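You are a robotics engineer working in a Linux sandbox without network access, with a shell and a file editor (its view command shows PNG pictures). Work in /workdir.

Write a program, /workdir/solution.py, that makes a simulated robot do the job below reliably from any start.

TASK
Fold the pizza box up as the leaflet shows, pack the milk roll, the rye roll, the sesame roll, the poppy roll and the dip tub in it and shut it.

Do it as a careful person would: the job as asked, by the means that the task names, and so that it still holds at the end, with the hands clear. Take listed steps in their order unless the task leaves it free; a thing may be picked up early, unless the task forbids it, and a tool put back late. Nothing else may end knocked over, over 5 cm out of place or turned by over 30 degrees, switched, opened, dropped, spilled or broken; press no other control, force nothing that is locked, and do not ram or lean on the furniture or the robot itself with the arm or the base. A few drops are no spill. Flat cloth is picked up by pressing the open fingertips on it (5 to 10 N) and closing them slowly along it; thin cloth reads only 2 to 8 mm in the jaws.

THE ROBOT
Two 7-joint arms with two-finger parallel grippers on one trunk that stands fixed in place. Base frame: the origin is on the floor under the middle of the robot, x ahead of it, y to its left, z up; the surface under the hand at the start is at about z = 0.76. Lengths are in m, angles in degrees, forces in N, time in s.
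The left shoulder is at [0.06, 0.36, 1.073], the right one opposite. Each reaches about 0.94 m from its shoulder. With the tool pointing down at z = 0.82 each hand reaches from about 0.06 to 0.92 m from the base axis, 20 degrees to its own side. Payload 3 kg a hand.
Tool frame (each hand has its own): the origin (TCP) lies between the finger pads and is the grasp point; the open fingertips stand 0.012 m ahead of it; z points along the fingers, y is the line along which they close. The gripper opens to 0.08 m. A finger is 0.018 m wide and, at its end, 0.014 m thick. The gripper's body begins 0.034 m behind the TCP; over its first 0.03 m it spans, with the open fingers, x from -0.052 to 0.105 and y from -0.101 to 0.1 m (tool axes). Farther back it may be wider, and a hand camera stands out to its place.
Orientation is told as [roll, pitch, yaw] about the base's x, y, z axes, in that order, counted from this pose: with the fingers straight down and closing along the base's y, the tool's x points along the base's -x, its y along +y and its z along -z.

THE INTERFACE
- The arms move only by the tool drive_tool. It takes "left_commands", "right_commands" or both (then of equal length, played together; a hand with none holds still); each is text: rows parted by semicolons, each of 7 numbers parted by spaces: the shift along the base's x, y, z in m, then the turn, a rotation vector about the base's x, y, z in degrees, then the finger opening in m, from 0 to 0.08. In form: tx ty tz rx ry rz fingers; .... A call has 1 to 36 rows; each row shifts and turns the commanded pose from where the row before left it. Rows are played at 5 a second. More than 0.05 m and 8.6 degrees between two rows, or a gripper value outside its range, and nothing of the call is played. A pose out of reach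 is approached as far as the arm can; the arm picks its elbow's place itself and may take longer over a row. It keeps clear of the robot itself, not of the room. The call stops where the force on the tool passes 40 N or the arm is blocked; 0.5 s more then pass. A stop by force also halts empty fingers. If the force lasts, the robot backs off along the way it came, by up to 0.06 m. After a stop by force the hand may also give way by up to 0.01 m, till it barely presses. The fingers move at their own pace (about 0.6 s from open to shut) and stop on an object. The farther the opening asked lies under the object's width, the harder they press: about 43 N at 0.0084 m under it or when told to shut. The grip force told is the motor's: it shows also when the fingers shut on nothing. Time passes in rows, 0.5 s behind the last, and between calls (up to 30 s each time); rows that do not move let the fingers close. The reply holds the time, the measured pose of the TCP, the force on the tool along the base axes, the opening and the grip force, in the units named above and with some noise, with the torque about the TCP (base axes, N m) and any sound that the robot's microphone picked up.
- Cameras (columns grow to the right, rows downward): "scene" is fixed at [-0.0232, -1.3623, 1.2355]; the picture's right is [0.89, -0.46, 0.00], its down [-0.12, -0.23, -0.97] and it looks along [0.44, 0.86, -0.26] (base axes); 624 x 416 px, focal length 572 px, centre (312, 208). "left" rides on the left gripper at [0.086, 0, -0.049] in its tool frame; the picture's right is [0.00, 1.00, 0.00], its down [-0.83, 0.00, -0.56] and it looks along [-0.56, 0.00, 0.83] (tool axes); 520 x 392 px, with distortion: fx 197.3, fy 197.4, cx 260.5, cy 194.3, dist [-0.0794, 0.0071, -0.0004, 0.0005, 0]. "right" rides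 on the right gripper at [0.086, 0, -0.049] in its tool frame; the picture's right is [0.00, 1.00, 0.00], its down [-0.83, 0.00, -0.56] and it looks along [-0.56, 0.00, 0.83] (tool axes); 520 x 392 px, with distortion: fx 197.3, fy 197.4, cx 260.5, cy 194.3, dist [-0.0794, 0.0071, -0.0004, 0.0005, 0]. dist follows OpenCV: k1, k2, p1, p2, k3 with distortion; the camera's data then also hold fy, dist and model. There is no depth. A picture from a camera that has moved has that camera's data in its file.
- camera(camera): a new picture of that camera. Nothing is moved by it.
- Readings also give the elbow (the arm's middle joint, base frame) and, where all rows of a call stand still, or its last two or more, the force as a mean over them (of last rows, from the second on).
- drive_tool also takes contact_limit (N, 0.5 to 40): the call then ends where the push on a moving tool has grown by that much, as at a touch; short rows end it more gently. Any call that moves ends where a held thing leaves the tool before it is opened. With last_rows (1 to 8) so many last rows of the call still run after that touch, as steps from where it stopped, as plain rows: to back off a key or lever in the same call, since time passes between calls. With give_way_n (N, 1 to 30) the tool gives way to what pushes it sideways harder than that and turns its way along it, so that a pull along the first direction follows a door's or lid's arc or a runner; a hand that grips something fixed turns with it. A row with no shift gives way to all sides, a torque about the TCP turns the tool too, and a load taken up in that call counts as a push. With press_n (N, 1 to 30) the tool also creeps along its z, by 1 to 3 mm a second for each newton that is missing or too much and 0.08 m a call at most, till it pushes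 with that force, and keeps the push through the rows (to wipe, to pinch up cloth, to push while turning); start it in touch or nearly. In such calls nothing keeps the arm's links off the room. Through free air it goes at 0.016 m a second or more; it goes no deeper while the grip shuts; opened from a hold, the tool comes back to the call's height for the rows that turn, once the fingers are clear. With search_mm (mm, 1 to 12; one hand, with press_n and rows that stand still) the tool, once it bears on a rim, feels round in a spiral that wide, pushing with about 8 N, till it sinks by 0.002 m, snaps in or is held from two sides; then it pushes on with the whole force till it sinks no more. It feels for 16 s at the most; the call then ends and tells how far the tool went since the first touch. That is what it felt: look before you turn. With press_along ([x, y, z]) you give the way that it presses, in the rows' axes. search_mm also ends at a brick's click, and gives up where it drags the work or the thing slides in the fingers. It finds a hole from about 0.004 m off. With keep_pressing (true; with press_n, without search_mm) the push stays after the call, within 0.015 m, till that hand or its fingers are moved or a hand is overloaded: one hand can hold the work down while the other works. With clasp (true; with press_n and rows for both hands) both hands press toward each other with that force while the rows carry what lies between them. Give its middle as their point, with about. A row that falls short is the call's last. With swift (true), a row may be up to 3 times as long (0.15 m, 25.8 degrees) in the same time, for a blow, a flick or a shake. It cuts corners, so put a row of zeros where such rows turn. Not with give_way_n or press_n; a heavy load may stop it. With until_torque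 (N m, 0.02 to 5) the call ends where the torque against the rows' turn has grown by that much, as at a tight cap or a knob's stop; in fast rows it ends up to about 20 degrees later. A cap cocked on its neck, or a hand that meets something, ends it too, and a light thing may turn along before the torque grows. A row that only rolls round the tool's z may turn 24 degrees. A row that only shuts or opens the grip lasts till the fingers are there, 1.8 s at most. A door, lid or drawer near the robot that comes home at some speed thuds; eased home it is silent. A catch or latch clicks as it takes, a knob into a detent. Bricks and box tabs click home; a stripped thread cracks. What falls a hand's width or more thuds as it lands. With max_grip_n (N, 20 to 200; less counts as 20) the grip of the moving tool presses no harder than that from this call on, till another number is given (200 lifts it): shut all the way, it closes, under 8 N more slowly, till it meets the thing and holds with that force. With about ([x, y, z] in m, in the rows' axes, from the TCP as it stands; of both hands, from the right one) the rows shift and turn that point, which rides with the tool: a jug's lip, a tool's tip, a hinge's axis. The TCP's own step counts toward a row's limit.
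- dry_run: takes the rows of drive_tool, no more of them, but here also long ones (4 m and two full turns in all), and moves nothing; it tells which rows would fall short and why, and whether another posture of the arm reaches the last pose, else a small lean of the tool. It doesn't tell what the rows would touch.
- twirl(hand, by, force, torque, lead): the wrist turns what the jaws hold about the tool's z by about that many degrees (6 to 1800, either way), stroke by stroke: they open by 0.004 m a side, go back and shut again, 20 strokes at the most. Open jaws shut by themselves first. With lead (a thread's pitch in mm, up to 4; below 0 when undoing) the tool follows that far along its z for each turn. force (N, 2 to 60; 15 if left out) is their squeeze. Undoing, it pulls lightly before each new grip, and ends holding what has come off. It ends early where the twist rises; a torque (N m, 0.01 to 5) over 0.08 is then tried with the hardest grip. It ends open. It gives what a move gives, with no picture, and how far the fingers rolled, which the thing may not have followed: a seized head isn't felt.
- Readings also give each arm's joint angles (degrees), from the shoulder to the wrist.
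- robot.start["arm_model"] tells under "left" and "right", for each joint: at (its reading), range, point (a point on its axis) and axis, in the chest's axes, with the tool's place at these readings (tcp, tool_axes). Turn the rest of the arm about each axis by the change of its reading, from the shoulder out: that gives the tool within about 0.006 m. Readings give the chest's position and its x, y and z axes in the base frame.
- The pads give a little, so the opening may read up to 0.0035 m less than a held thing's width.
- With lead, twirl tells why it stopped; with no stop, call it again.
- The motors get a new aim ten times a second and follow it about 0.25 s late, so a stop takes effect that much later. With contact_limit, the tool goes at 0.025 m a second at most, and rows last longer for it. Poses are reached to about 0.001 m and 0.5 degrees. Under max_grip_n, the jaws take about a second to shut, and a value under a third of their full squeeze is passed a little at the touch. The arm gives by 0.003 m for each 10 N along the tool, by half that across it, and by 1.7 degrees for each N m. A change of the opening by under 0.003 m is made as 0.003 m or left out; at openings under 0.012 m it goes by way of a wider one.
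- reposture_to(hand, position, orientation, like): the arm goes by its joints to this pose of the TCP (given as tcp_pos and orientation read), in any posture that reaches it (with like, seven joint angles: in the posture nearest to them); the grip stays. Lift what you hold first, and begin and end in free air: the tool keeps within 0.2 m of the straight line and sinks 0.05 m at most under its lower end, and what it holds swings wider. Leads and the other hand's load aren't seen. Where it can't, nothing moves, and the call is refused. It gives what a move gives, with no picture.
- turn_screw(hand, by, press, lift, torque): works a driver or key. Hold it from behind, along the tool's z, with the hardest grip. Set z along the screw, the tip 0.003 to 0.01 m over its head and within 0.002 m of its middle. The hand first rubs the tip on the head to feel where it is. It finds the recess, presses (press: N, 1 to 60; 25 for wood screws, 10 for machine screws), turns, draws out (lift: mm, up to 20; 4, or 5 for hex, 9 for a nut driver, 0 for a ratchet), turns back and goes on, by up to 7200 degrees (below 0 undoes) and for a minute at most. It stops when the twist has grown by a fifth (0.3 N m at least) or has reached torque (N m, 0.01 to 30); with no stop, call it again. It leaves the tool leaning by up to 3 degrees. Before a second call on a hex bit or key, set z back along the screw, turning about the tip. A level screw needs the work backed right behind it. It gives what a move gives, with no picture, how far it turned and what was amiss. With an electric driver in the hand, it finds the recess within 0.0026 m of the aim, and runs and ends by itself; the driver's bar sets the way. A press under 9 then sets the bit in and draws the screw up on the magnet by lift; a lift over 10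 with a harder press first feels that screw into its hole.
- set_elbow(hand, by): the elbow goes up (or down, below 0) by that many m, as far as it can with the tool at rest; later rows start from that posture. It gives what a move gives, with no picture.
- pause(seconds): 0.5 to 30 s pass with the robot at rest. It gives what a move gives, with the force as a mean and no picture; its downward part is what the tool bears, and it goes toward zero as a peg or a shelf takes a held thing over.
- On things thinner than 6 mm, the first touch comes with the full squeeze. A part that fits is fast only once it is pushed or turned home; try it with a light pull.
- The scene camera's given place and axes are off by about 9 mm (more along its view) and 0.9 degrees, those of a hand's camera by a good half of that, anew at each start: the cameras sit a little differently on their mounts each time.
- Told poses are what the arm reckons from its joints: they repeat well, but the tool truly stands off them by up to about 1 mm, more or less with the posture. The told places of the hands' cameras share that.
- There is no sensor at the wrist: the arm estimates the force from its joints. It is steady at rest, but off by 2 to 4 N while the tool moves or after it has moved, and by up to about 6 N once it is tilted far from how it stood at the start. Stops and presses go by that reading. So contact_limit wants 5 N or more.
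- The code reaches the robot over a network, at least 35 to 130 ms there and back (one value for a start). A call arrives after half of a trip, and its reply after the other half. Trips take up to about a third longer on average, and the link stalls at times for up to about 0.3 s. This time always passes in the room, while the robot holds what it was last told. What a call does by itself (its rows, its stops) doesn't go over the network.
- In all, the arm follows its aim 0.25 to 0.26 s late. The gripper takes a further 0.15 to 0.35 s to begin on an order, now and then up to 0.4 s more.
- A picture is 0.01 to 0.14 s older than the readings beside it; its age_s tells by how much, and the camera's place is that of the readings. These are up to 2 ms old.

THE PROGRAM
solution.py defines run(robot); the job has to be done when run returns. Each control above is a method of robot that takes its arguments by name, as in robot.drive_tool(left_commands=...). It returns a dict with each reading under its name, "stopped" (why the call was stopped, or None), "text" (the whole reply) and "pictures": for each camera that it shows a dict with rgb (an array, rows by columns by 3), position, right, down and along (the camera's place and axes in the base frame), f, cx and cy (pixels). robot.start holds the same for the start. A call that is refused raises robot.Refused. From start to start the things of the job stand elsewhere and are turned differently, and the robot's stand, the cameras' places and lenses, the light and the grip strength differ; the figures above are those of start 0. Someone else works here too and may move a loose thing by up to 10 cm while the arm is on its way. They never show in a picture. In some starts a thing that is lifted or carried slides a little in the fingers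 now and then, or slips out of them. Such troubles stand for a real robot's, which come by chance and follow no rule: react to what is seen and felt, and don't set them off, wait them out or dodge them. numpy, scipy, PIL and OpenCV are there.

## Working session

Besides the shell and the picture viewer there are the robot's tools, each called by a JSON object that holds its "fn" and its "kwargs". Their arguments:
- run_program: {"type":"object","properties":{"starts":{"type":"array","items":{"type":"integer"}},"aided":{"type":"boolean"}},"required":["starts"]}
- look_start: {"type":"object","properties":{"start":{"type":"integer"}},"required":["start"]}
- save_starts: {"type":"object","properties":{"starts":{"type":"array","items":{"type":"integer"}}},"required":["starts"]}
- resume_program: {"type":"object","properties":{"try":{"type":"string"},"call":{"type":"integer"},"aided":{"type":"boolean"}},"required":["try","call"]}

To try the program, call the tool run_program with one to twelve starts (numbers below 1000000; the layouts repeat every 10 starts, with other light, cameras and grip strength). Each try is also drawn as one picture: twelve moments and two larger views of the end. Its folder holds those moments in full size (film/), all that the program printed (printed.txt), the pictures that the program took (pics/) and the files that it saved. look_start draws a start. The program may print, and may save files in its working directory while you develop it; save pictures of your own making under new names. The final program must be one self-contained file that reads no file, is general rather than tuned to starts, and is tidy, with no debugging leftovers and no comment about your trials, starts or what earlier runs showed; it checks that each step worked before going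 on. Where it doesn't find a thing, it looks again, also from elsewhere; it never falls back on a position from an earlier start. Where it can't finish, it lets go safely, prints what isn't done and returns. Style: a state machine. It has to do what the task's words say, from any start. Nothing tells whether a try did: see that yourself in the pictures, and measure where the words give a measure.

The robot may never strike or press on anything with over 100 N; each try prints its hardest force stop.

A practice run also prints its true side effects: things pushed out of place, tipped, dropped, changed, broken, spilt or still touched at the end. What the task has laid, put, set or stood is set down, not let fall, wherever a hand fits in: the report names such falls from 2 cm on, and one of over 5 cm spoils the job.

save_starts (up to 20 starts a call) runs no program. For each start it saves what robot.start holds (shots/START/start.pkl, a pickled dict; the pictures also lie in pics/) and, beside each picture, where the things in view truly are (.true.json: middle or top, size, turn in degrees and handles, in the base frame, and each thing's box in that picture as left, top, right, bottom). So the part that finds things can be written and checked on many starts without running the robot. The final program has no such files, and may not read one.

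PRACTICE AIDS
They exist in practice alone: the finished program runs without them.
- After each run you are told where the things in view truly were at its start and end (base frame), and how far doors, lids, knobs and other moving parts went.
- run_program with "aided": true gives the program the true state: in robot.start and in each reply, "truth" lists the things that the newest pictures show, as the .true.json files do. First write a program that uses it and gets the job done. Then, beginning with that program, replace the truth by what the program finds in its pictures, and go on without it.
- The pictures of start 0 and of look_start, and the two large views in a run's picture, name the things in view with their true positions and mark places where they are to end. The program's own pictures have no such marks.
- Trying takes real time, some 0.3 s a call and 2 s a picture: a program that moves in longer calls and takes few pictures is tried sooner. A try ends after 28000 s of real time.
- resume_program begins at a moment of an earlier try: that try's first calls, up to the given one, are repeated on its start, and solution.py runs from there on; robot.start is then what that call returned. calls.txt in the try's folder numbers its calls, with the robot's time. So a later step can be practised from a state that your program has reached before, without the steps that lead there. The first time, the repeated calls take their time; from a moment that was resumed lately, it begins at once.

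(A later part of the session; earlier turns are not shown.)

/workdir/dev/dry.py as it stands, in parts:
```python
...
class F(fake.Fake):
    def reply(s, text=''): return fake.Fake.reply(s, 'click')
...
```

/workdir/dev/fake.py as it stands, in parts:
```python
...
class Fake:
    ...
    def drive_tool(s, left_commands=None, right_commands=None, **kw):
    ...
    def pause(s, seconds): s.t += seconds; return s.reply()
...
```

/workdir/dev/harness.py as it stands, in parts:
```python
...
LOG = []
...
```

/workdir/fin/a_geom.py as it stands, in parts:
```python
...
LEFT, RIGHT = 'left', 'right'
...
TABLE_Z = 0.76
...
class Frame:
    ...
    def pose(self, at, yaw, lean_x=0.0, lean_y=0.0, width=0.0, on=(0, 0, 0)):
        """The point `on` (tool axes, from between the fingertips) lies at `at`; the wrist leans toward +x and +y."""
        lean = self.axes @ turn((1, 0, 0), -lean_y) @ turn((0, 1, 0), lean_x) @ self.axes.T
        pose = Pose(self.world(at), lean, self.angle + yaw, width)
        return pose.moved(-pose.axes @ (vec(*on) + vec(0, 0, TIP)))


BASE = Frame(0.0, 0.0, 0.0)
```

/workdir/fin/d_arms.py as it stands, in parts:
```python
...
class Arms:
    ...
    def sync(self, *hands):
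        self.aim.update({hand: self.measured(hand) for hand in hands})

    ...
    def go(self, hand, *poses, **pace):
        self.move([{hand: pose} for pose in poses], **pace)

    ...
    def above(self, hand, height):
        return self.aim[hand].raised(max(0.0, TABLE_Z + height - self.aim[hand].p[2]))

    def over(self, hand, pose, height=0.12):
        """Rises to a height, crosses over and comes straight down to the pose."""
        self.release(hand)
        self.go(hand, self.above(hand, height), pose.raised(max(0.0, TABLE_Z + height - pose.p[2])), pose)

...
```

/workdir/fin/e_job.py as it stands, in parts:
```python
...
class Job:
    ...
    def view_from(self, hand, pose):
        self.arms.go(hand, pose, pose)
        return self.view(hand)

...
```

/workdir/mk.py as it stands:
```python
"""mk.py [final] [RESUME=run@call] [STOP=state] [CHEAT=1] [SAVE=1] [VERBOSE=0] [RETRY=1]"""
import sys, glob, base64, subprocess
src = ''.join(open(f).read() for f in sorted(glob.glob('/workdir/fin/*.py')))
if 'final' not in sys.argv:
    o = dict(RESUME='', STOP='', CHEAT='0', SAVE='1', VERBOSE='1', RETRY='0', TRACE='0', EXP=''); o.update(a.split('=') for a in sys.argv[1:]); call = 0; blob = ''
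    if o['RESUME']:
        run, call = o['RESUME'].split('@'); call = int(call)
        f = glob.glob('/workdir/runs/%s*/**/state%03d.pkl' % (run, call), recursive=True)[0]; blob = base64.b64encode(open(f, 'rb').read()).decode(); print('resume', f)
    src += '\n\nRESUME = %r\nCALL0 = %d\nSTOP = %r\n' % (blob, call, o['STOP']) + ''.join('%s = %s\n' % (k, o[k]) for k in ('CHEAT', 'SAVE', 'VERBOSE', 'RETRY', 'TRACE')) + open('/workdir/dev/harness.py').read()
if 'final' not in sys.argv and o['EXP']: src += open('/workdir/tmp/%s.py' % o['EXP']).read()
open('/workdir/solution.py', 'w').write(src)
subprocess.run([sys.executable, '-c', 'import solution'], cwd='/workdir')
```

```bash
cd /workdir; cat dev/fake.py dev/dry_stubs.py; cat tmp/x3.py | head -60; cat tmp/ed.py
```

```text
"""Kinematic stand-in for the robot: min-norm IK, reports joint margins and clearances."""
import numpy as np, pickle
from scipy.spatial.transform import Rotation as Rot
import kin
R0 = np.diag([-1.0, 1.0, -1.0])
class Fake:
    class Refused(Exception): pass
    def __init__(s, edge, j=None, bias=0.0):
        s.edge = edge; s.j = j or {'left': np.array([9.6, -17.9, 8.9, 125.2, 2.9, 72.4, 17.3]), 'right': np.array([2.0, -7.1, 3.3, 129.8, 0.5, 57.3, 4.9])}
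        s.j = {h: np.array(v, float) for h, v in s.j.items()}
        s.w = {'left': 0.08, 'right': 0.08}; s.t = 0; s.bias = bias; s.cmd = {h: kin.frames(h, s.j[h])[7].copy() for h in s.j}; s.reset(); s.start = s.reply()
    def where(s):
        import sys
        f = sys._getframe(); out = []
        while f:
            if type(f.f_locals.get('self')).__name__ == 'Dry' and f.f_code.co_name not in ('view_from',): out.append('%s+%d' % (f.f_code.co_name, f.f_lineno - f.f_code.co_firstlineno))
            f = f.f_back
        return ' ' + '<'.join(out[:2])
    def reset(s): s.worst = {}
    def note(s, k, v, what=''):
        if k not in s.worst or v < s.worst[k][0]: s.worst[k] = (v, what + s.where())
    def report(s, tag):
        print('%-12s' % tag, *(['L', np.round(s.j['left']).astype(int).tolist(), 'R', np.round(s.j['right']).astype(int).tolist()] if getattr(s, 'verbose', 0) else []), '|', ' '.join('%s=%.0f(%s)' % (k, *v) for k, v in s.worst.items() if v[0] < {'m': 8, 'g': 20, 'e': -1.5, 't': 20}[k[0]])); s.reset()
    def reply(s, text=''):
        r = {'stopped': None, 'text': text, 'time_s': s.t}
        for h in s.j:
            Fs = kin.frames(h, s.j[h]); T = Fs[7]
            r.update({h + '_tcp_pos': T[:3, 3].copy(), h + '_orientation': Rot.from_matrix(T[:3, :3] @ R0).as_euler('xyz', degrees=True), h + '_contact_force': [0, 0, 0], h + '_ft_torque': [0, 0, 0], h + '_gripper_width': max(s.w[h], 0.0027), h + '_finger_force': 0, h + '_joint angles': np.round(s.j[h], 1).tolist(), h + '_elbow': Fs[3][:3, 3]})
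        return r
    def survey(s, hands):
        S = {h: kin.spheres(h, s.j[h], s.w[h]) for h in s.j}
        g = kin.gap(S['left'], S['right']); s.note('gap', g[0] * 1000, g[1] + '/' + g[2])
        for h in hands:
            m = np.minimum(s.j[h] - kin.LO, kin.HI - s.j[h]); m[3] = min(kin.HI[3] - s.j[h][3], s.j[h][3] - 27 + 10); s.note('m' + h[0], m.min(), 'j%d' % (m.argmin() + 1))
            g = kin.selfgap(S[h]); s.note('gself' + h[0], g[0] * 1000, g[2])
            C, r, n = S[h]; keep = np.array([k not in ('base', 'shoulder', 'finger') for k in n]); arm = np.array([k not in ('base', 'shoulder', 'finger', 'hand', 'cam', 'box', 'stalk') for k in n])
            d = np.hypot((s.edge - C[:, 0]).clip(0), (C[:, 2] - 0.76).clip(0)) - r + 0.022 * ~arm; d[~keep] = 9; s.note('table' + h[0], d.min() * 1000, n[d.argmin()])
            d = np.hypot((C[:, 0] - 0.18).clip(0), (C[:, 2] - 0.74).clip(0)) - r; d[~keep] = 9; s.note('tplate' + h[0], d.min() * 1000, n[d.argmin()])
    def drive_tool(s, left_commands=None, right_commands=None, **kw):
        rows = {h: np.array([[float(x) for x in r.split()] for r in c.split(';')]) for h, c in (('left', left_commands), ('right', right_commands)) if c}
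        for i in range(len(next(iter(rows.values())))):
            for h, R in rows.items():
                r = R[i]; assert np.linalg.norm(r[:3]) <= 0.05 and np.linalg.norm(r[3:6]) <= 8.6 and 0 <= r[6] <= 0.08, r
                T = s.cmd[h]; T[:3, 3] += r[:3]; T[:3, :3] = Rot.from_rotvec(r[3:6], degrees=True).as_matrix() @ T[:3, :3]; s.w[h] = r[6]
                s.j[h], a, b = kin.ik(h, T[:3, 3], T[:3, :3], s.j[h], it=25, bias=s.bias); s.note('err' + h[0], -max(a * 1000, b))
            s.t += 0.2; s.survey(rows)
        if getattr(s, 'trace', '') and s.trace in s.where(): print('    ', s.where(), *[(h[0], np.round(s.j[h]).astype(int).tolist()) for h in rows])
        s.t += 0.6; return s.reply()
    def pause(s, seconds): s.t += seconds; return s.reply()
    def reposture_to(s, hand, position, orientation, like=None):
        R = Rot.from_euler('xyz', orientation, degrees=True).as_matrix() @ R0
        s.j[hand], a, b = kin.ik(hand, np.array(position), R, np.clip(like, kin.LO, kin.HI), it=100, bias=0); s.note('err' + hand[0], -max(a * 1000, b))
        s.cmd[hand] = kin.frames(hand, s.j[hand])[7].copy(); s.t += 3; return s.reply()
    def set_elbow(s, hand, by):
        T = s.cmd[hand]; z = lambda j: kin.frames(hand, j)[3][2, 3]; goal = z(s.j[hand]) + by
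        for _ in range(200):
            j = s.j[hand]; n = np.linalg.svd(kin.jac(hand, kin.frames(hand, j)))[2][-1]
            c = min((kin.ik(hand, T[:3, 3], T[:3, :3], j + g * n, it=8, bias=0)[0] for g in (-1, 1)), key=lambda q: abs(z(q) - goal))
            if abs(z(c) - goal) >= abs(z(j) - goal): break
            s.j[hand] = c
        s.t += 2; return s.reply()
search_box = lambda *a, **k: Frame(x, y, th)
fit_box = lambda v, f, a, *r, **k: (f, a)
agreement = lambda *a, **k: (999, 999)
find_table_edge = lambda *a: edge
def _detect(self, view, low, high):
    if self.goods: return dict(self.goods)
    return {name: Good(edge + (0.07, 0.09, 0.17, 0.18, 0.27)[k], item_y + (0.085, 0, 0.1, 0.02, 0)[k], (13, 38, 63, 88, 0)[k], 0.008 * (k < 4)) for k, name in enumerate(GOODS)}
Dry.detect = _detect
_reply = F.reply
def _reply2(s, text=''):
    r = _reply(s, text); r['left_finger_force'] = 3
    for h in HANDS: r[h + '_gripper_width'] = max(r[h + '_gripper_width'], 0.005)
    return r
F.reply = _reply2
def exp(job):
    arms = job.arms
    job.view_from(LEFT, BASE.pose((0.6, 0.11, 0.2), 0, width=0.068)); T = dict(job.robot.T)
    def series(w, n=3):
        t0 = arms.reply['time_s']; r = job.robot.drive_tool(left_commands='0 0 0.0001 0 0 0 %.4f; 0 0 -0.0001 0 0 0 %.4f' % (w, w)); out = []
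        for k in range(n):
            if k: r = job.robot.pause(seconds=0.5)
            out.append('%.1f/%.1f%s' % (r['left_gripper_width'] * 1000, r['left_finger_force'], '!' if r['stopped'] else ''))
        arms.reply = r; return ' '.join(out)
    for name, turn_, asks in (('milk roll', 0, [[0.044]] * 10), ('sesame roll', 90, [[0.044]] * 10), ('poppy roll', 0, [[0.046]] * 6 + [[0.042]] * 6)):
        t = T[name]; yaw = (t['yaw'] + turn_ + 135) % 180 - 135
        q = lambda w, z=t['foot_top_z'][0] - TABLE_Z + 0.011: BASE.pose((*t['centre'][:2], z), yaw, width=w)
        arms.over(LEFT, q(0.066), 0.07); out = []
        for seq in asks:
            for w in seq: out.append(series(w))
            arms.wait(LEFT, 0.066)
        print(name[:4], ' | '.join(out))
    arms.go(LEFT, arms.above(LEFT, 0.1))
def sub(f, a, b, n=1):
    f='/workdir/'+f; s=open(f).read(); assert s.count(a)>=1, (f,a); open(f,'w').write(s.replace(a,b) if n==0 else s.replace(a,b,n))
def cut(f, start, end, new):
    f='/workdir/'+f; s=open(f).read(); i=s.index(start); k=s.index(end,i+1) if end else len(s); open(f,'w').write(s[:i]+new+s[k:])
```

```bash
cd /workdir; ls runs/056_start9/pics | tr '\n' ' '; ls runs/056_start9/film
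```

```text
000_left.json 000_left.png 000_right.json 000_right.png 000_scene.json 000_scene.png 003_right.json 003_right.png 006_right.json 006_right.png 008_right.json 008_right.png 011_right.json 011_right.png 015_right.json 015_right.png 017_right.json 017_right.png 019_left.json 019_left.png 028_right.json 028_right.png 036_right.json 036_right.png 040_right.json 040_right.png 042_left.json 042_left.png 045_left.json 045_left.png 047_left.json 047_left.png 069_left.json 069_left.png 070_right.json 070_right.png 097_left.json 097_left.png 098_right.json 098_right.png 123_right.json 123_right.png 135_left.json 135_left.png 136_right.json 136_right.png 153_right.json 153_right.png 164_left.json 164_left.png 165_right.json 165_right.png 182_left.json 182_left.png 192_left.json 192_left.png 193_right.json 193_right.png 208_left.json 208_left.png 236_left.json 236_left.png 237_right.json 237_right.png 246_left.json 246_left.png 255_scene.json 255_scene.png 283_left.json 283_left.png 284_right.json 284_right.png 305_left.json 305_left.png 306_right.json 306_right.png 326_scene.json 326_scene.png 333_scene.json 333_scene.png 337_left.json 337_left.png 338_right.json 338_right.png 349_left.json 349_left.png 350_right.json 350_right.png 353_left.json 353_left.png 356_left.json 356_left.png 372_left.json 372_left.png 374_left.json 374_left.png 379_left.json 379_left.png 382_left.json 382_left.png 385_left.json 385_left.png 393_left.json 393_left.png 395_left.json 395_left.png 399_left.json 399_left.png 402_left.json 402_left.png 405_left.json 405_left.png 418_left.json 418_left.png 420_left.json 420_left.png 424_left.json 424_left.png 427_left.json 427_left.png 430_left.json 430_left.png 443_left.json 443_left.png 445_left.json 445_left.png 449_left.json 449_left.png 452_left.json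 452_left.png 454_left.json 454_left.png 456_left.json 456_left.png 459_left.json 459_left.png 471_left.json 471_left.png 473_left.json 473_left.png 478_left.json 478_left.png 481_left.json 481_left.png 484_left.json 484_left.png 491_left.json 491_left.png 493_left.json 493_left.png 497_left.json 497_left.png 501_left.json 501_left.png 502_right.json 502_right.png 512_scene.json 512_scene.png 513_left.json 513_left.png 515_scene.json 515_scene.png 516_left.json 516_left.png 518_scene.json 518_scene.png 519_left.json 519_left.png 523_left.json 523_left.png 524_scene.json 524_scene.png 525_left.json 525_left.png 528_scene.json 528_scene.png 529_left.json 529_left.png 531_scene.json 531_scene.png 532_left.json 532_left.png 534_scene.json 534_scene.png 535_left.json 535_left.png 539_left.json 539_left.png 540_scene.json 540_scene.png 541_left.json 541_left.png 544_scene.json 544_scene.png 545_left.json 545_left.png 547_scene.json 547_scene.png 548_left.json 548_left.png 550_scene.json 550_scene.png 551_left.json 551_left.png 555_left.json 555_left.png 556_scene.json 556_scene.png 557_left.json 557_left.png 560_scene.json 560_scene.png 561_left.json 561_left.png 563_scene.json 563_scene.png 564_left.json 564_left.png 566_scene.json 566_scene.png 567_left.json 567_left.png 571_left.json 571_left.png 572_scene.json 572_scene.png 573_left.json 573_left.png 576_scene.json 576_scene.png 577_left.json 577_left.png 579_scene.json 579_scene.png 580_left.json 580_left.png 582_scene.json 582_scene.png 583_left.json 583_left.png 587_left.json 587_left.png 588_scene.json 588_scene.png 589_left.json 589_left.png 592_scene.json 592_scene.png 593_left.json 593_left.png 595_scene.json 595_scene.png 596_left.json 596_left.png 598_scene.json 598_scene.png 599_left.json 599_left.png 603_left.json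 603_left.png 604_scene.json 604_scene.png 605_left.json 605_left.png 00_0s.png
01_76s.png
02_166s.png
03_335s.png
04_588s.png
05_792s.png
06_851s.png
07_872s.png
08_892s.png
09_907s.png
10_919s.png
11_932s.png
```

View /workdir/runs/056_start9/film.png

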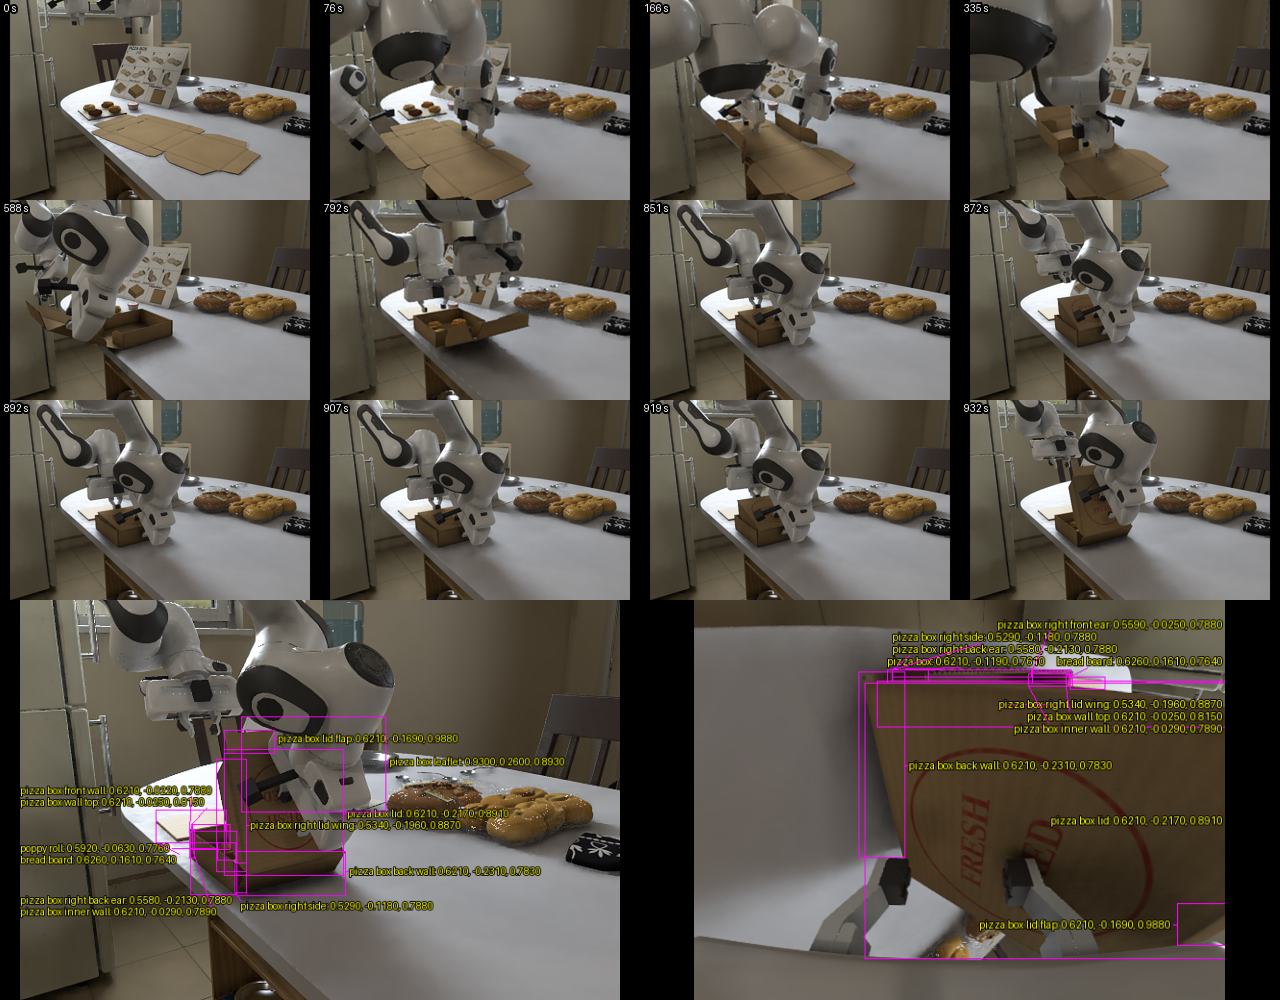

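```bash
cd /workdir; sed -n 36,50p runs/056_start4/calls.txt; TRACE=start_far_side python dev/dry.py 4 | head -40; cat dev/kin.py | head -70
```

```text
36 62.7 s camera
37 66.0 s drive_tool
38 66.1 s camera
39 68.7 s drive_tool
40 70.5 s drive_tool
41 74.5 s drive_tool
42 75.9 s drive_tool
43 76.9 s drive_tool
44 77.8 s drive_tool
45 78.6 s drive_tool
46 79.8 s drive_tool
47 81.2 s drive_tool
48 83.0 s drive_tool
49 84.4 s drive_tool
50 85.8 s drive_tool
== layout 4
      look+7<start_far_side+4 ('r', [-124, 34, 102, 151, -47, 48, -74])
      start_far_side+5 ('l', [39, 37, 20, 85, -14, 61, 63])
      start_far_side+5 ('l', [28, 39, 36, 88, -25, 61, -20])
      start_far_side+5 ('l', [20, 48, 49, 81, -37, 68, -107])
      start_far_side+16 ('l', [30, 49, 45, 104, -46, 47, -81])
      start_far_side+17 ('l', [55, 49, 24, 102, -77, 52, -48])
      start_far_side+18 ('r', [-69, 66, 70, 123, -73, 66, -136])
      start_far_side+18 ('r', [-68, 67, 68, 122, -74, 65, -136])
      start_far_side+18 ('r', [-68, 68, 67, 122, -75, 65, -136])
      start_far_side+18 ('r', [-67, 68, 67, 122, -75, 65, -136])
      start_far_side+18 ('r', [-67, 68, 66, 122, -76, 65, -135])
      start_far_side+19 ('l', [54, 49, 23, 100, -78, 51, -50])
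      start_far_side+20 ('l', [42, 37, 32, 104, -60, 50, -70])
      start_far_side+21 ('r', [-69, 66, 69, 123, -73, 66, -136])
      start_far_side+22 ('r', [-69, 64, 75, 120, -68, 71, -138])
      start_far_side+23 ('l', [32, 48, 43, 104, -44, 46, -82])
      look+7<start_far_side+26 ('l', [26, 37, 32, 95, -23, 55, -24]) ('r', [-114, 46, 95, 146, -58, 58, -66])
start_far_side | gap=6(link7/shoulder start_far_side+20)
inner_wall   | gap=-3(hand/hand inner_wall+27)
lock_tabs    | gap=7(hand/hand look+7<lock_tabs+21)
wings        | gap=15(hand/hand wings+17)
time 703.3000000000159
"""Offline arm model: forward/inverse kinematics and a rough clearance measure."""
import numpy as np
from scipy.spatial.transform import Rotation as Rot
DH = [(0, .333, 0), (0, 0, -90), (0, .316, 90), (.0825, 0, 90), (-.0825, .384, -90), (0, 0, 90), (.088, 0, 90)]
LO = np.array([-164, -99, -164, 6, -164, -33, -209.]); HI = np.array([164, 99, 164, 174, 164, 179, 119.])
def frames(h, j):
    s = 1 if h == 'right' else -1
    q = np.radians([s * j[0], j[1], s * j[2], -j[3], s * j[4], 180 - j[5], s * j[6] + 45])
    T = np.eye(4); T[:3, 3] = (0.06, -0.36 * s, 0.74); out = []
    for (a, d, al), t in zip(DH, q):
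        ca, sa = np.cos(np.radians(al)), np.sin(np.radians(al)); c, n = np.cos(t), np.sin(t)
        T = T @ np.array([[c, -n, 0, a], [n * ca, c * ca, -sa, -d * sa], [n * sa, c * sa, ca, d * ca], [0, 0, 0, 1]]); out.append(T)
    E = np.eye(4); E[:3, :3] = Rot.from_euler('z', 135, degrees=True).as_matrix(); E[2, 3] = 0.207
    out.append(T @ E); return out
def jac(h, Fs):
    s = 1 if h == 'right' else -1; sg = [s, 1, s, -1, s, -1, s]; p = Fs[7][:3, 3]
    return np.array([np.r_[np.cross(F[:3, 2], p - F[:3, 3]), F[:3, 2]] * g for F, g in zip(Fs[:7], sg)]).T
HOME = np.array([10, -10, 5, 125, 2, 65, 15.])
def ik(h, p, R, j, it=60, bias=0.05):
    j = np.array(j, float)
    for k in range(it):
        Fs = frames(h, j); T = Fs[7]
        e = np.r_[p - T[:3, 3], Rot.from_matrix(R @ T[:3, :3].T).as_rotvec()]
        if np.linalg.norm(e) < 1e-4 and k > 5: break
        J = jac(h, Fs); Ji = J.T @ np.linalg.inv(J @ J.T + 1e-4 * np.eye(6))
        d = Ji @ e + (np.eye(7) - Ji @ J) @ (np.radians(HOME - j) * [1, 1, 1, 1, 1, 1, 0]) * bias * (k < 5)
        d *= min(1, 0.2 / max(1e-9, np.abs(d).max())); j = np.clip(j + np.degrees(d), LO, HI)
    return j, np.linalg.norm(e[:3]), np.degrees(np.linalg.norm(e[3:]))
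def track(h, p, R, j):
    T = frames(h, j)[7]; p0, R0 = T[:3, 3], T[:3, :3]; rv = Rot.from_matrix(R @ R0.T).as_rotvec()
    n = int(max(np.linalg.norm(p - p0) / 0.03, np.linalg.norm(rv) / 0.12)) + 1
    for i in range(1, n + 1): j, a, b = ik(h, p0 + (p - p0) * i / n, Rot.from_rotvec(rv * i / n).as_matrix() @ R0, j, it=8 if i < n else 40)
    return j, a, b
def spheres(h, j, w=0.08):
    Fs = frames(h, j); P = [F[:3, 3] for F in Fs]; out = []
    def seg(a, b, r, n, nm):
        for t in np.linspace(0, 1, n): out.append((a + (b - a) * t, r, nm))
    s = 1 if h == 'right' else -1
    seg(np.array([0.06, -0.36 * s, 0.78]), P[0], 0.075, 7, 'base'); seg(P[1] - Fs[1][:3, 2] * .06, P[1] + Fs[1][:3, 2] * .06, .06, 3, 'shoulder')
    seg(P[1], P[2], .06, 7, 'upper'); seg(P[3] - Fs[3][:3, 2] * .06, P[3] + Fs[3][:3, 2] * .06, .06, 3, 'elbow')
    a = P[4] - Fs[4][:3, 2] * .384
    seg(a, P[4] - Fs[4][:3, 2] * .22, .06, 4, 'fore'); seg(P[4] - Fs[4][:3, 2] * .2 + Fs[4][:3, 1] * .07, P[4] + Fs[4][:3, 1] * .08, .04, 5, 'fore2')
    seg(P[4] - Fs[4][:3, 1] * .01, P[4] + Fs[4][:3, 1] * .07, .058, 3, 'wrist'); seg(P[6] - Fs[6][:3, 2] * .05, P[6] + Fs[6][:3, 2] * .08, .047, 5, 'link7')
    T = Fs[7]; t = lambda *v: T[:3, 3] + T[:3, :3] @ np.array(v)
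    for z in (-.058, -.08): seg(t(0, -.078, z), t(0, .078, z), .026, 7, 'hand')
    seg(t(.03, 0, -.1), t(.09, 0, -.062), .014, 4, 'stalk'); seg(t(.09, -.01, -.065), t(.09, .01, -.065), .022, 2, 'cam'); out.append((t(-.038, 0, -.08), .02, 'box'))
    for g in (-1, 1): seg(t(0, g * (w / 2 + .007), .003), t(0, g * (w / 2 + .012), -.03), .011, 3, 'finger')
    return np.array([o[0] for o in out]), np.array([o[1] for o in out]), [o[2] for o in out]
def gap(A, B):
    D = np.linalg.norm(A[0][:, None] - B[0][None], axis=2) - A[1][:, None] - B[1][None]
    i, k = np.unravel_index(D.argmin(), D.shape); return D[i, k], A[2][i], B[2][k]
def selfgap(A):
    a = [i for i, n in enumerate(A[2]) if n in ('base', 'shoulder')]; b = [i for i, n in enumerate(A[2]) if n in ('fore2', 'wrist', 'link7', 'hand', 'stalk', 'cam', 'box')]
    sub = lambda I: (A[0][I], A[1][I], [A[2][i] for i in I]); return gap(sub(a), sub(b))
def check(tag, poses, J=None):
    """poses: {hand: [(p, R, w), ...]} tracked in turn from HOME"""
    S = {}; txt = tag; J = dict(J or {})
    for h, ps in poses.items():
        j = J.get(h, HOME)
        for p, R, w in ps: j, a, b = track(h, np.array(p), R, j)
        J[h] = j; S[h] = spheres(h, j, w)
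        txt += ' | %s %s' % (h[0], np.round(j).astype(int).tolist()) + (' MISS %.0fmm %.0fdeg' % (a * 1000, b) if a > .001 or b > .5 else '')
        g = selfgap(S[h])
        if g[0] < .05: txt += ' SELF %.0f %s %s' % (g[0] * 1000, g[1], g[2])
    if len(S) == 2: g = gap(S['left'], S['right']); txt += ' | gap %.0f %s %s' % (g[0] * 1000, g[1], g[2])
    print(txt); return J
def best(h, p, R, w=0.0, other=None, n=40, seed=0, top=2):
    rng = np.random.default_rng(seed); res = []
    for k in range(n):
        j0 = HOME + rng.normal(size=7) * [50, 40, 60, 30, 70, 40, 70]
```

```bash
cd /workdir; for r in 048 049 050 052 053 054; do echo == $r; cut -c1-1200 runs/${r}_start3/printed.txt | grep -v '^   -' | head -30; done
```

```text
== 048
@223 wings t433
   peek 225 r 9/9 w 0.0297 0.0027 [ 18. -67.] 15.0 wn 7 [ 2.  1. -2.] [ 2. -1. -1.]
   peek 227 r 6/6 w 0.0297 0.0297 [ 0. -0.] 0.1 wn 7 [ 2.  1. -2.] [ 1. -0. -1.]
   peek 229 r 5/5 w 0.0297 0.0297 [ 0. -0.] 0.2 lid -1 flap 50 wn 7 [ 3.  1. -2.] [ 1.  0. -2.]
   peek 232 lr 9/9 w 0.0698 0.0698 [ 0. -0.] 0.3 bw 27 lid -1 flap 50 wn 7 wf 1 [ 3.  2. -1.] [-4. -7.  0.]
   peek 234 lr 3/3 w 0.0698 0.0698 [ 0. -0.] 0.3 bw 27 lid -1 flap 50 wn 7 wf 1 [ 4.  1. -2.] [-3. -8. -0.]
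   peek 236 l 4/4 w 0.0027 0.0698 [-0.  0.] 0.5 bw 26 lid 0 flap 50 wn 1 wf 1 [ 4.  1. -2.] [-3. -8. -0.]
   peek 238 r 4/4 w 0.0027 0.0027 [ 0. -0.] 0.3 bw 26 lid 0 flap 50 wn 1 wf 0 [ 4.  1. -2.] [-3. -8.  0.]
   peek 240 l 9/33 w 0.0027 0.0027 [1. 0.] 0.1 bw 26 lid 0 flap 50 wn 25 wf 0 [3. 1. 0.] [-3. -6. -0.]
   peek 242 l 18/33 w 0.0027 0.0027 [-0. -0.] 0.2 bw 26 lid -0 flap 50 wn 57 wf 0 [ 5. -0. -0.] [-4. -6. -0.]
   peek 244 l 27/33 w 0.0027 0.0027 [-0.  0.] 0.1 bw 25 lid 1 flap 50 wn 88 wf 0 [ 4. -1.  1.] [-4. -3. -0.]
   peek 246 l 33/33 w 0.0027 0.0027 [-1.  0.] 0.2 bw 25 lid 0 flap 50 wn 108 wf 0 [ 1. -2.  2.] [-4. -2. -0.]
   peek 248 l 9/17 w 0.0027 0.0027 [-1.  0.] 0.2 bw 24 lid 2 flap 50 wn 82 wf -0 [ 2. -2.  0.] [-4. -3. -0.]
   peek 250 l 17/17 w 0.0027 0.0027 [-0.  0.] 0.1 bw 25 lid 0 flap 50 wn 54 wf -0 [ 2. -1. -1.] [-4. -3. -0.]
   peek 252 r 9/33 w 0.0027 0.0030 [-1.  1.] 0.9 bw 25 lid 0 flap 50 wn 55 wf 24 [ 3. -1. -3.] [-1. -4.  0.]
   peek 254 r 18/33 w 0.0027 0.0030 [-1.  1.] 0.8 bw 25 lid 1 flap 50 wn 55 wf 56 [ 2. -1. -2.] [-0. -2. -0.]
   peek 256 r 27/33 w 0.0027 0.0027 [-2.  1.] 0.7 bw 25 lid 1 flap 50 wn 55 wf 88 [ 3.  1. -1.] [ 0. -1. -1.]
   peek 258 r 33/33 w 0.0027 0.0030 [-2.  1.] 0.8 bw 26 lid 0 flap 50 wn 53 wf 108 [ 5.  4. -2.] [ 0. -1.  1.]
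   peek 260 r 9/17 w 0.0027 0.0027 [-1.  1.] 0.7 bw 26 lid -0 flap 50 wn 54 wf 81 [ 4.  2. -1.] [0. 0. 0.]
   peek 262 r 17/17 w 0.0027 0.0027 [-0.  0.] 0.1 bw 26 lid -0 flap 50 wn 54 wf 54 [3. 0. 1.] [-0. -3. -1.]
   peek 264 lr 5/5 w 0.0297 0.0297 [0. 0.] -0.0 bw 26 lid -1 flap 50 wn 54 wf 54 [ 2.  2. -0.] [-0. -2. -1.]
@264 square_wings t481
   peek 266 lr 3/3 w 0.0357 0.0357 [0. 0.] -0.0 bw 26 lid -1 flap 50 wn 54 wf 54 [ 2. -1. -2.] [ 1. -2. -2.]
   peek 270 lr 9/32 w 0.0352 0.0352 [-1.  1.] 0.0 bw 26 lid -1 flap 50 wn 80 wf 79 [ 2.  4. -1.] [ 0. -6. -1.]
   peek 272 lr 18/32 w 0.0352 0.0352 [0. 2.] -0.1 bw 26 lid -2 flap 50 wn 98 wf 96 [ 3.  4. -1.] [ 0. -8.  0.]
   peek 274 lr 27/32 w 0.0355 0.0355 [-2.  2.] 0.1 bw 26 lid -2 flap 50 wn 98 wf 96 [ 2.  3. -1.] [ -3. -10.   1.]
   peek 276 lr 32/32 w 0.0357 0.0357 [-2.  2.] 0.3 bw 26 lid -2 flap 50 wn 100 wf 97 [ 3.  7. -2.] [ -3. -12.   1.]
   peek 278 lr 9/11 w 0.0073 0.0075 [-7.  2.] -1.0 bw 22 lid 4 flap 50 wn 172 wf 158 [ 3.  8. -1.] [ -2. -12.   2.]
   peek 280 lr 11/11 w 0.0073 0.0075 [-7.  2.] -1.0 bw 22 lid 4 flap 50 wn 172 wf 158 [ 4.  8. -1.] [ -2. -12.   2.]
   peek 282 lr 9/20 w 0.0365 0.0360 [-50.  -3.] -6.2 bw 29 lid -1 flap 50 wn 132 wf 87 [ 3.  2. -2.] [-3. -6. -1.]
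== 049
   ! 266 stopped in row 2 (left hand): the held thing left the tool; the commanded pose is now the measured one
milk  0 49.3: 49.0 0.7N > 49.0 0.2N | 46.2: 45.5 1.0N > 45.5 1.1N | 43.1: 43.7 2.6N > 43.7 2.3N | 40.0: 41.8 4.0N > 41.8 4.1N
   ! 278 stopped in row 2 (left hand): the held thing left the tool; the commanded pose is now the measured one
milk  0 44.7: 44.7 2.0N > 44.7 1.9N | 41.6: 42.3 3.4N > 42.5 3.5N
   ! 288 stopped in row 2 (left hand): the held thing left the tool; the commanded pose is now the measured one
   ! 291 stopped in row 2 (left hand): the held thing left the tool; the commanded pose is now the measured one
milk  90 49.2: 49.3 1.2N > 49.3 1.4N | 46.1: 46.7 1.9N > 46.7 1.7N | 43.0: 44.5 3.4N > 44.5 2.9N
rye r 0 49.3: 49.5 0.7N > 49.5 0.3N | 46.2: 47.8 5.7N > 47.8 5.0N
rye r 0 47.8: 48.8 1.7N > 48.8 2.6N | 44.7: 47.3 6.7N > 47.3 7.5N
rye r 90 52.3: 53.0 1.8N > 53.0 2.2N | 49.2: 51.2 7.4N > 51.2 7.8N
   ! 325 stopped in row 2 (left hand): the held thing left the tool; the commanded pose is now the measured one
   ! 328 stopped in row 2 (left hand): the held thing left the tool; the commanded pose is now the measured one
sesam 0 46.2: 46.0 1.1N > 46.0 2.1N | 43.1: 43.0 20.4N > 43.5 1.7N | 40.0: 41.3 3.0N > 41.0 3.5N
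   ! 339 stopped in row 2 (left hand): the held thing left the tool; the commanded pose is now the measured one
sesam 0 47.8: 48.3 0.7N > 48.3 0.3N | 44.7: 44.0 2.1N > 44.0 1.6N | 41.6: 42.3 2.2N > 42.3 2.3N | 38.5: 40.3 3.4N > 40.3 4.0N
   ! 352 stopped in row 2 (left hand): the held thing left the tool; the commanded pose is now the measured one
sesam 90 52.3: 52.5 0.9N > 52.5 0.4N | 49.2: 49.3 1.0N > 49.0 1.5N | 46.1: 46.5 3.3N > 46.5 3.3N
   ! 362 stopped in row 2 (left hand): the held thing left the tool; the commanded pose is now the measured one
   ! 365 stopped in row 2 (left hand): the held thing left the tool; the commanded pose is now the measured one
poppy 0 46.2: 46.5 1.6N > 46.5 1.2N | 43.1: 37.0 7.6N > 43.5 1.7N | 40.0: 40.0 3.4N > 40.3 3.8N
poppy 0 44.7: 45.0 1.7N > 44.7 0.9N | 41.6: 41.8 2.4N > 41.8 2.5N | 38.5: 39.5 4.1N > 39.8 4.0N
   ! 387 stopped in row 2 (left hand): the held thing left the tool; the commanded pose is now the measured one
poppy 90 52.3: 47.5 10.3N > 52.5 0.6N | 49.2: 49.0 1.7N > 49.0 1.5N | 46.1: 46.5 3.2N > 46.5 2.7N
dip t 0 50.3: 52.0 3.1N > 52.0 3.8N
dip t 0 51.9: 52.2 0.7N > 52.2 0.3N | 48.8: 51.5 20.3N > 51.5 19.6N
dip t 0 50.4: 52.0 4.5N > 52.0 3.2N
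== 050
free air -0.1/0 | -0.1/0 | 0.0/0 | 0.2/0 | 0.2/0 | 0.4/0 | -0.6/0 | -0.4/0 | -0.3/0 | -0.3/0 | -0.1/0 | -0.1/0 | 0.1/0 | 0.2/0 | 0.2/0
milk roll 0.0225 20.1
rye roll 0.0455 16.4
sesame roll 0.031 11.6
{'name': 'milk roll', 'centre': [0.469, 0.145, 0.782], 'size': [0.054, 0.05, 0.027], 'yaw': -77.0, 'tilt': 1, 'foot_top_z': [0.768, 0.795]}
{'name': 'rye roll', 'centre': [0.488, 0.063, 0.781], 'size': [0.054, 0.05, 0.027], 'yaw': -52.0, 'tilt': 0, 'foot_top_z': [0.768, 0.795]}
{'name': 'sesame roll', 'centre': [0.551, 0.162, 0.781], 'size': [0.054, 0.05, 0.026], 'yaw': -30.0, 'tilt': 3, 'foot_top_z': [0.767, 0.795]}
{'name': 'poppy roll', 'centre': [0.572, 0.082, 0.781], 'size': [0.054, 0.05, 0.027], 'yaw': -2.0, 'tilt': 0, 'foot_top_z': [0.768, 0.795]}
== 052
Traceback (most recent call last):
  File "solution.py", line 1367, in run
    if 'exp' in globals(): job.state = 'exp'; return exp(job)
                                                     ~~~^^^^^
  File "solution.py", line 1395, in exp
    for w in seq: print(name[:4], w, series(w))
                                     ~~~~~~^^^
  File "solution.py", line 1387, in series
    out.append('%.2f:%.1f/%.0f%s' % (r['time_s'] - t0, r['left_gripper_width'] * 1000, r['left_finger_force'], '!' if r['stopped'] else ''))
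                                     ~^^^^^^^^^^
KeyError: 'time_s'
== 053
Traceback (most recent call last):
  File "solution.py", line 1367, in run
    if 'exp' in globals(): job.state = 'exp'; return exp(job)
                                                     ~~~^^^^^
  File "solution.py", line 1391, in exp
    t = T[name]; yaw = (t['yaw'] + turn_ + 135) % 180 - 135
        ~^^^^^^
KeyError: 'milk roll'
== 054
milk 44.7/2.0 44.7/1.6 44.7/2.4 | 44.5/1.4 44.5/2.0 44.5/2.3 | 44.5/1.9 44.5/2.2 44.5/1.9 | 44.5/2.4 44.5/1.8 44.5/2.2 | 38.5/10.1! 43.2/4.0 44.5/2.1 | 44.0/1.8 44.0/1.3 44.0/2.0 | 44.0/2.0! 44.0/1.7 44.0/1.7 | 44.5/1.4 44.5/1.5 44.5/1.9 | 44.2/1.6 44.2/1.5 44.2/1.3 | 44.5/1.1! 44.5/1.0 44.5/1.8
sesa 45.2/4.1 45.5/3.6 45.2/3.8 | 45.0/4.2 45.0/3.8 45.0/3.9 | 45.5/3.8 45.5/3.6 45.5/3.2 | 45.2/4.5 45.2/3.4 45.2/3.5 | 45.0/3.9 45.0/4.1 45.0/4.3 | 45.7/3.4 45.7/3.0 45.7/3.9 | 45.5/3.6 45.5/3.9 45.5/4.2 | 44.0/5.5 44.2/1.6 44.5/2.2 | 44.5/1.8 44.5/2.3 44.5/2.1 | 44.5/1.8 44.5/2.2 44.5/2.2
popp 46.0/1.0 46.0/1.5 46.0/1.2 | 46.5/0.9 46.5/0.6 46.5/1.1 | 46.0/0.9 46.0/1.9 46.0/1.1 | 42.0/12.6! 46.5/0.8 46.5/1.2 | 45.5/1.9! 45.5/1.7 45.5/1.3 | 46.2/1.0 46.2/0.9 46.0/1.3 | 43.5/3.2 43.5/2.6 43.5/2.8 | 42.8/3.0 42.8/3.0 42.8/3.5 | 43.0/3.2 43.0/2.7 43.0/3.1 | 43.2/2.6 43.2/2.6 43.2/2.5 | 39.0/14.6! 43.0/1.4 42.5/2.1 | 42.5/1.9 42.3/1.5 42.3/1.6
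```

```bash
cd /workdir; cat > tmp/x7.py <<'EOF'
def exp(job):
    arms, robot = job.arms, job.robot.r
    T = {}
    for x in (0.5, 0.65):
        job.view_from(LEFT, BASE.pose((x, 0.15, 0.25), 0, width=0.068)); T.update(job.robot.T)
    def rows(ws, dz=0.0, **kw):
        t0 = arms.reply['time_s']
        arms.reply = r = robot.drive_tool(left_commands='; '.join('0 0 %.5f 0 0 0 %.4f' % (dz * (-1) ** i, w) for i, w in enumerate(ws)), **kw)
        return '%.1fs%s %.1f/%.0f' % (r['time_s'] - t0, '!' if r['stopped'] else '', r['left_gripper_width'] * 1000, r['left_finger_force'])
    def steady():
        R = [robot.pause(seconds=0.5) for _ in range(3)]; arms.reply = R[-1]
        return np.median([r['left_gripper_width'] for r in R]), np.mean([r['left_finger_force'] for r in R])
    def A(w): rows([w + 0.0031] * 4); return rows([w] * 4)
    def B(w): return rows([w] * 4)
    def C(w): r = rows([w] * 4, max_grip_n=20); return r
    def D(w): return rows([*(w + 0.0031 * np.arange(5, 0, -1))] + [w] * 5, 0.001)
    def E(w): return rows([w] * 8, 0.001)
    n = 0
    for name in ('milk roll', 'sesame roll', 'poppy roll'):
      for turn_ in (0, 90):
        t = T[name]; yaw = (t['yaw'] + turn_ + 135) % 180 - 135
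        q = lambda w, z=t['foot_top_z'][0] - TABLE_Z + 0.010: BASE.pose((*t['centre'][:2], z), yaw, width=w)
        arms.over(LEFT, q(0.066), 0.07); ask = 0.043 + 0.002 * (turn_ > 0)
        for k in range(15):
            f = (A, B, C, D, E)[n % 5]; n += 1
            txt = f(ask); w, force = steady()
            LOG.append(''); open('log.txt', 'a').write('%s %d %s ask %.1f %s | %.1f %.1f w0 %.1f\n' % (name[:4], turn_, f.__name__, ask * 1000, txt, w * 1000, force, w * 1000 + force / 0.45))
            if force < 2.2: ask -= 0.0015
            if force > 4: ask += 0.001
            rows([0.066] * 2, max_grip_n=200)
        arms.sync(LEFT)
    arms.go(LEFT, arms.above(LEFT, 0.1))
EOF
python mk.py EXP=x7 SAVE=0
```

```text
(no output)
```

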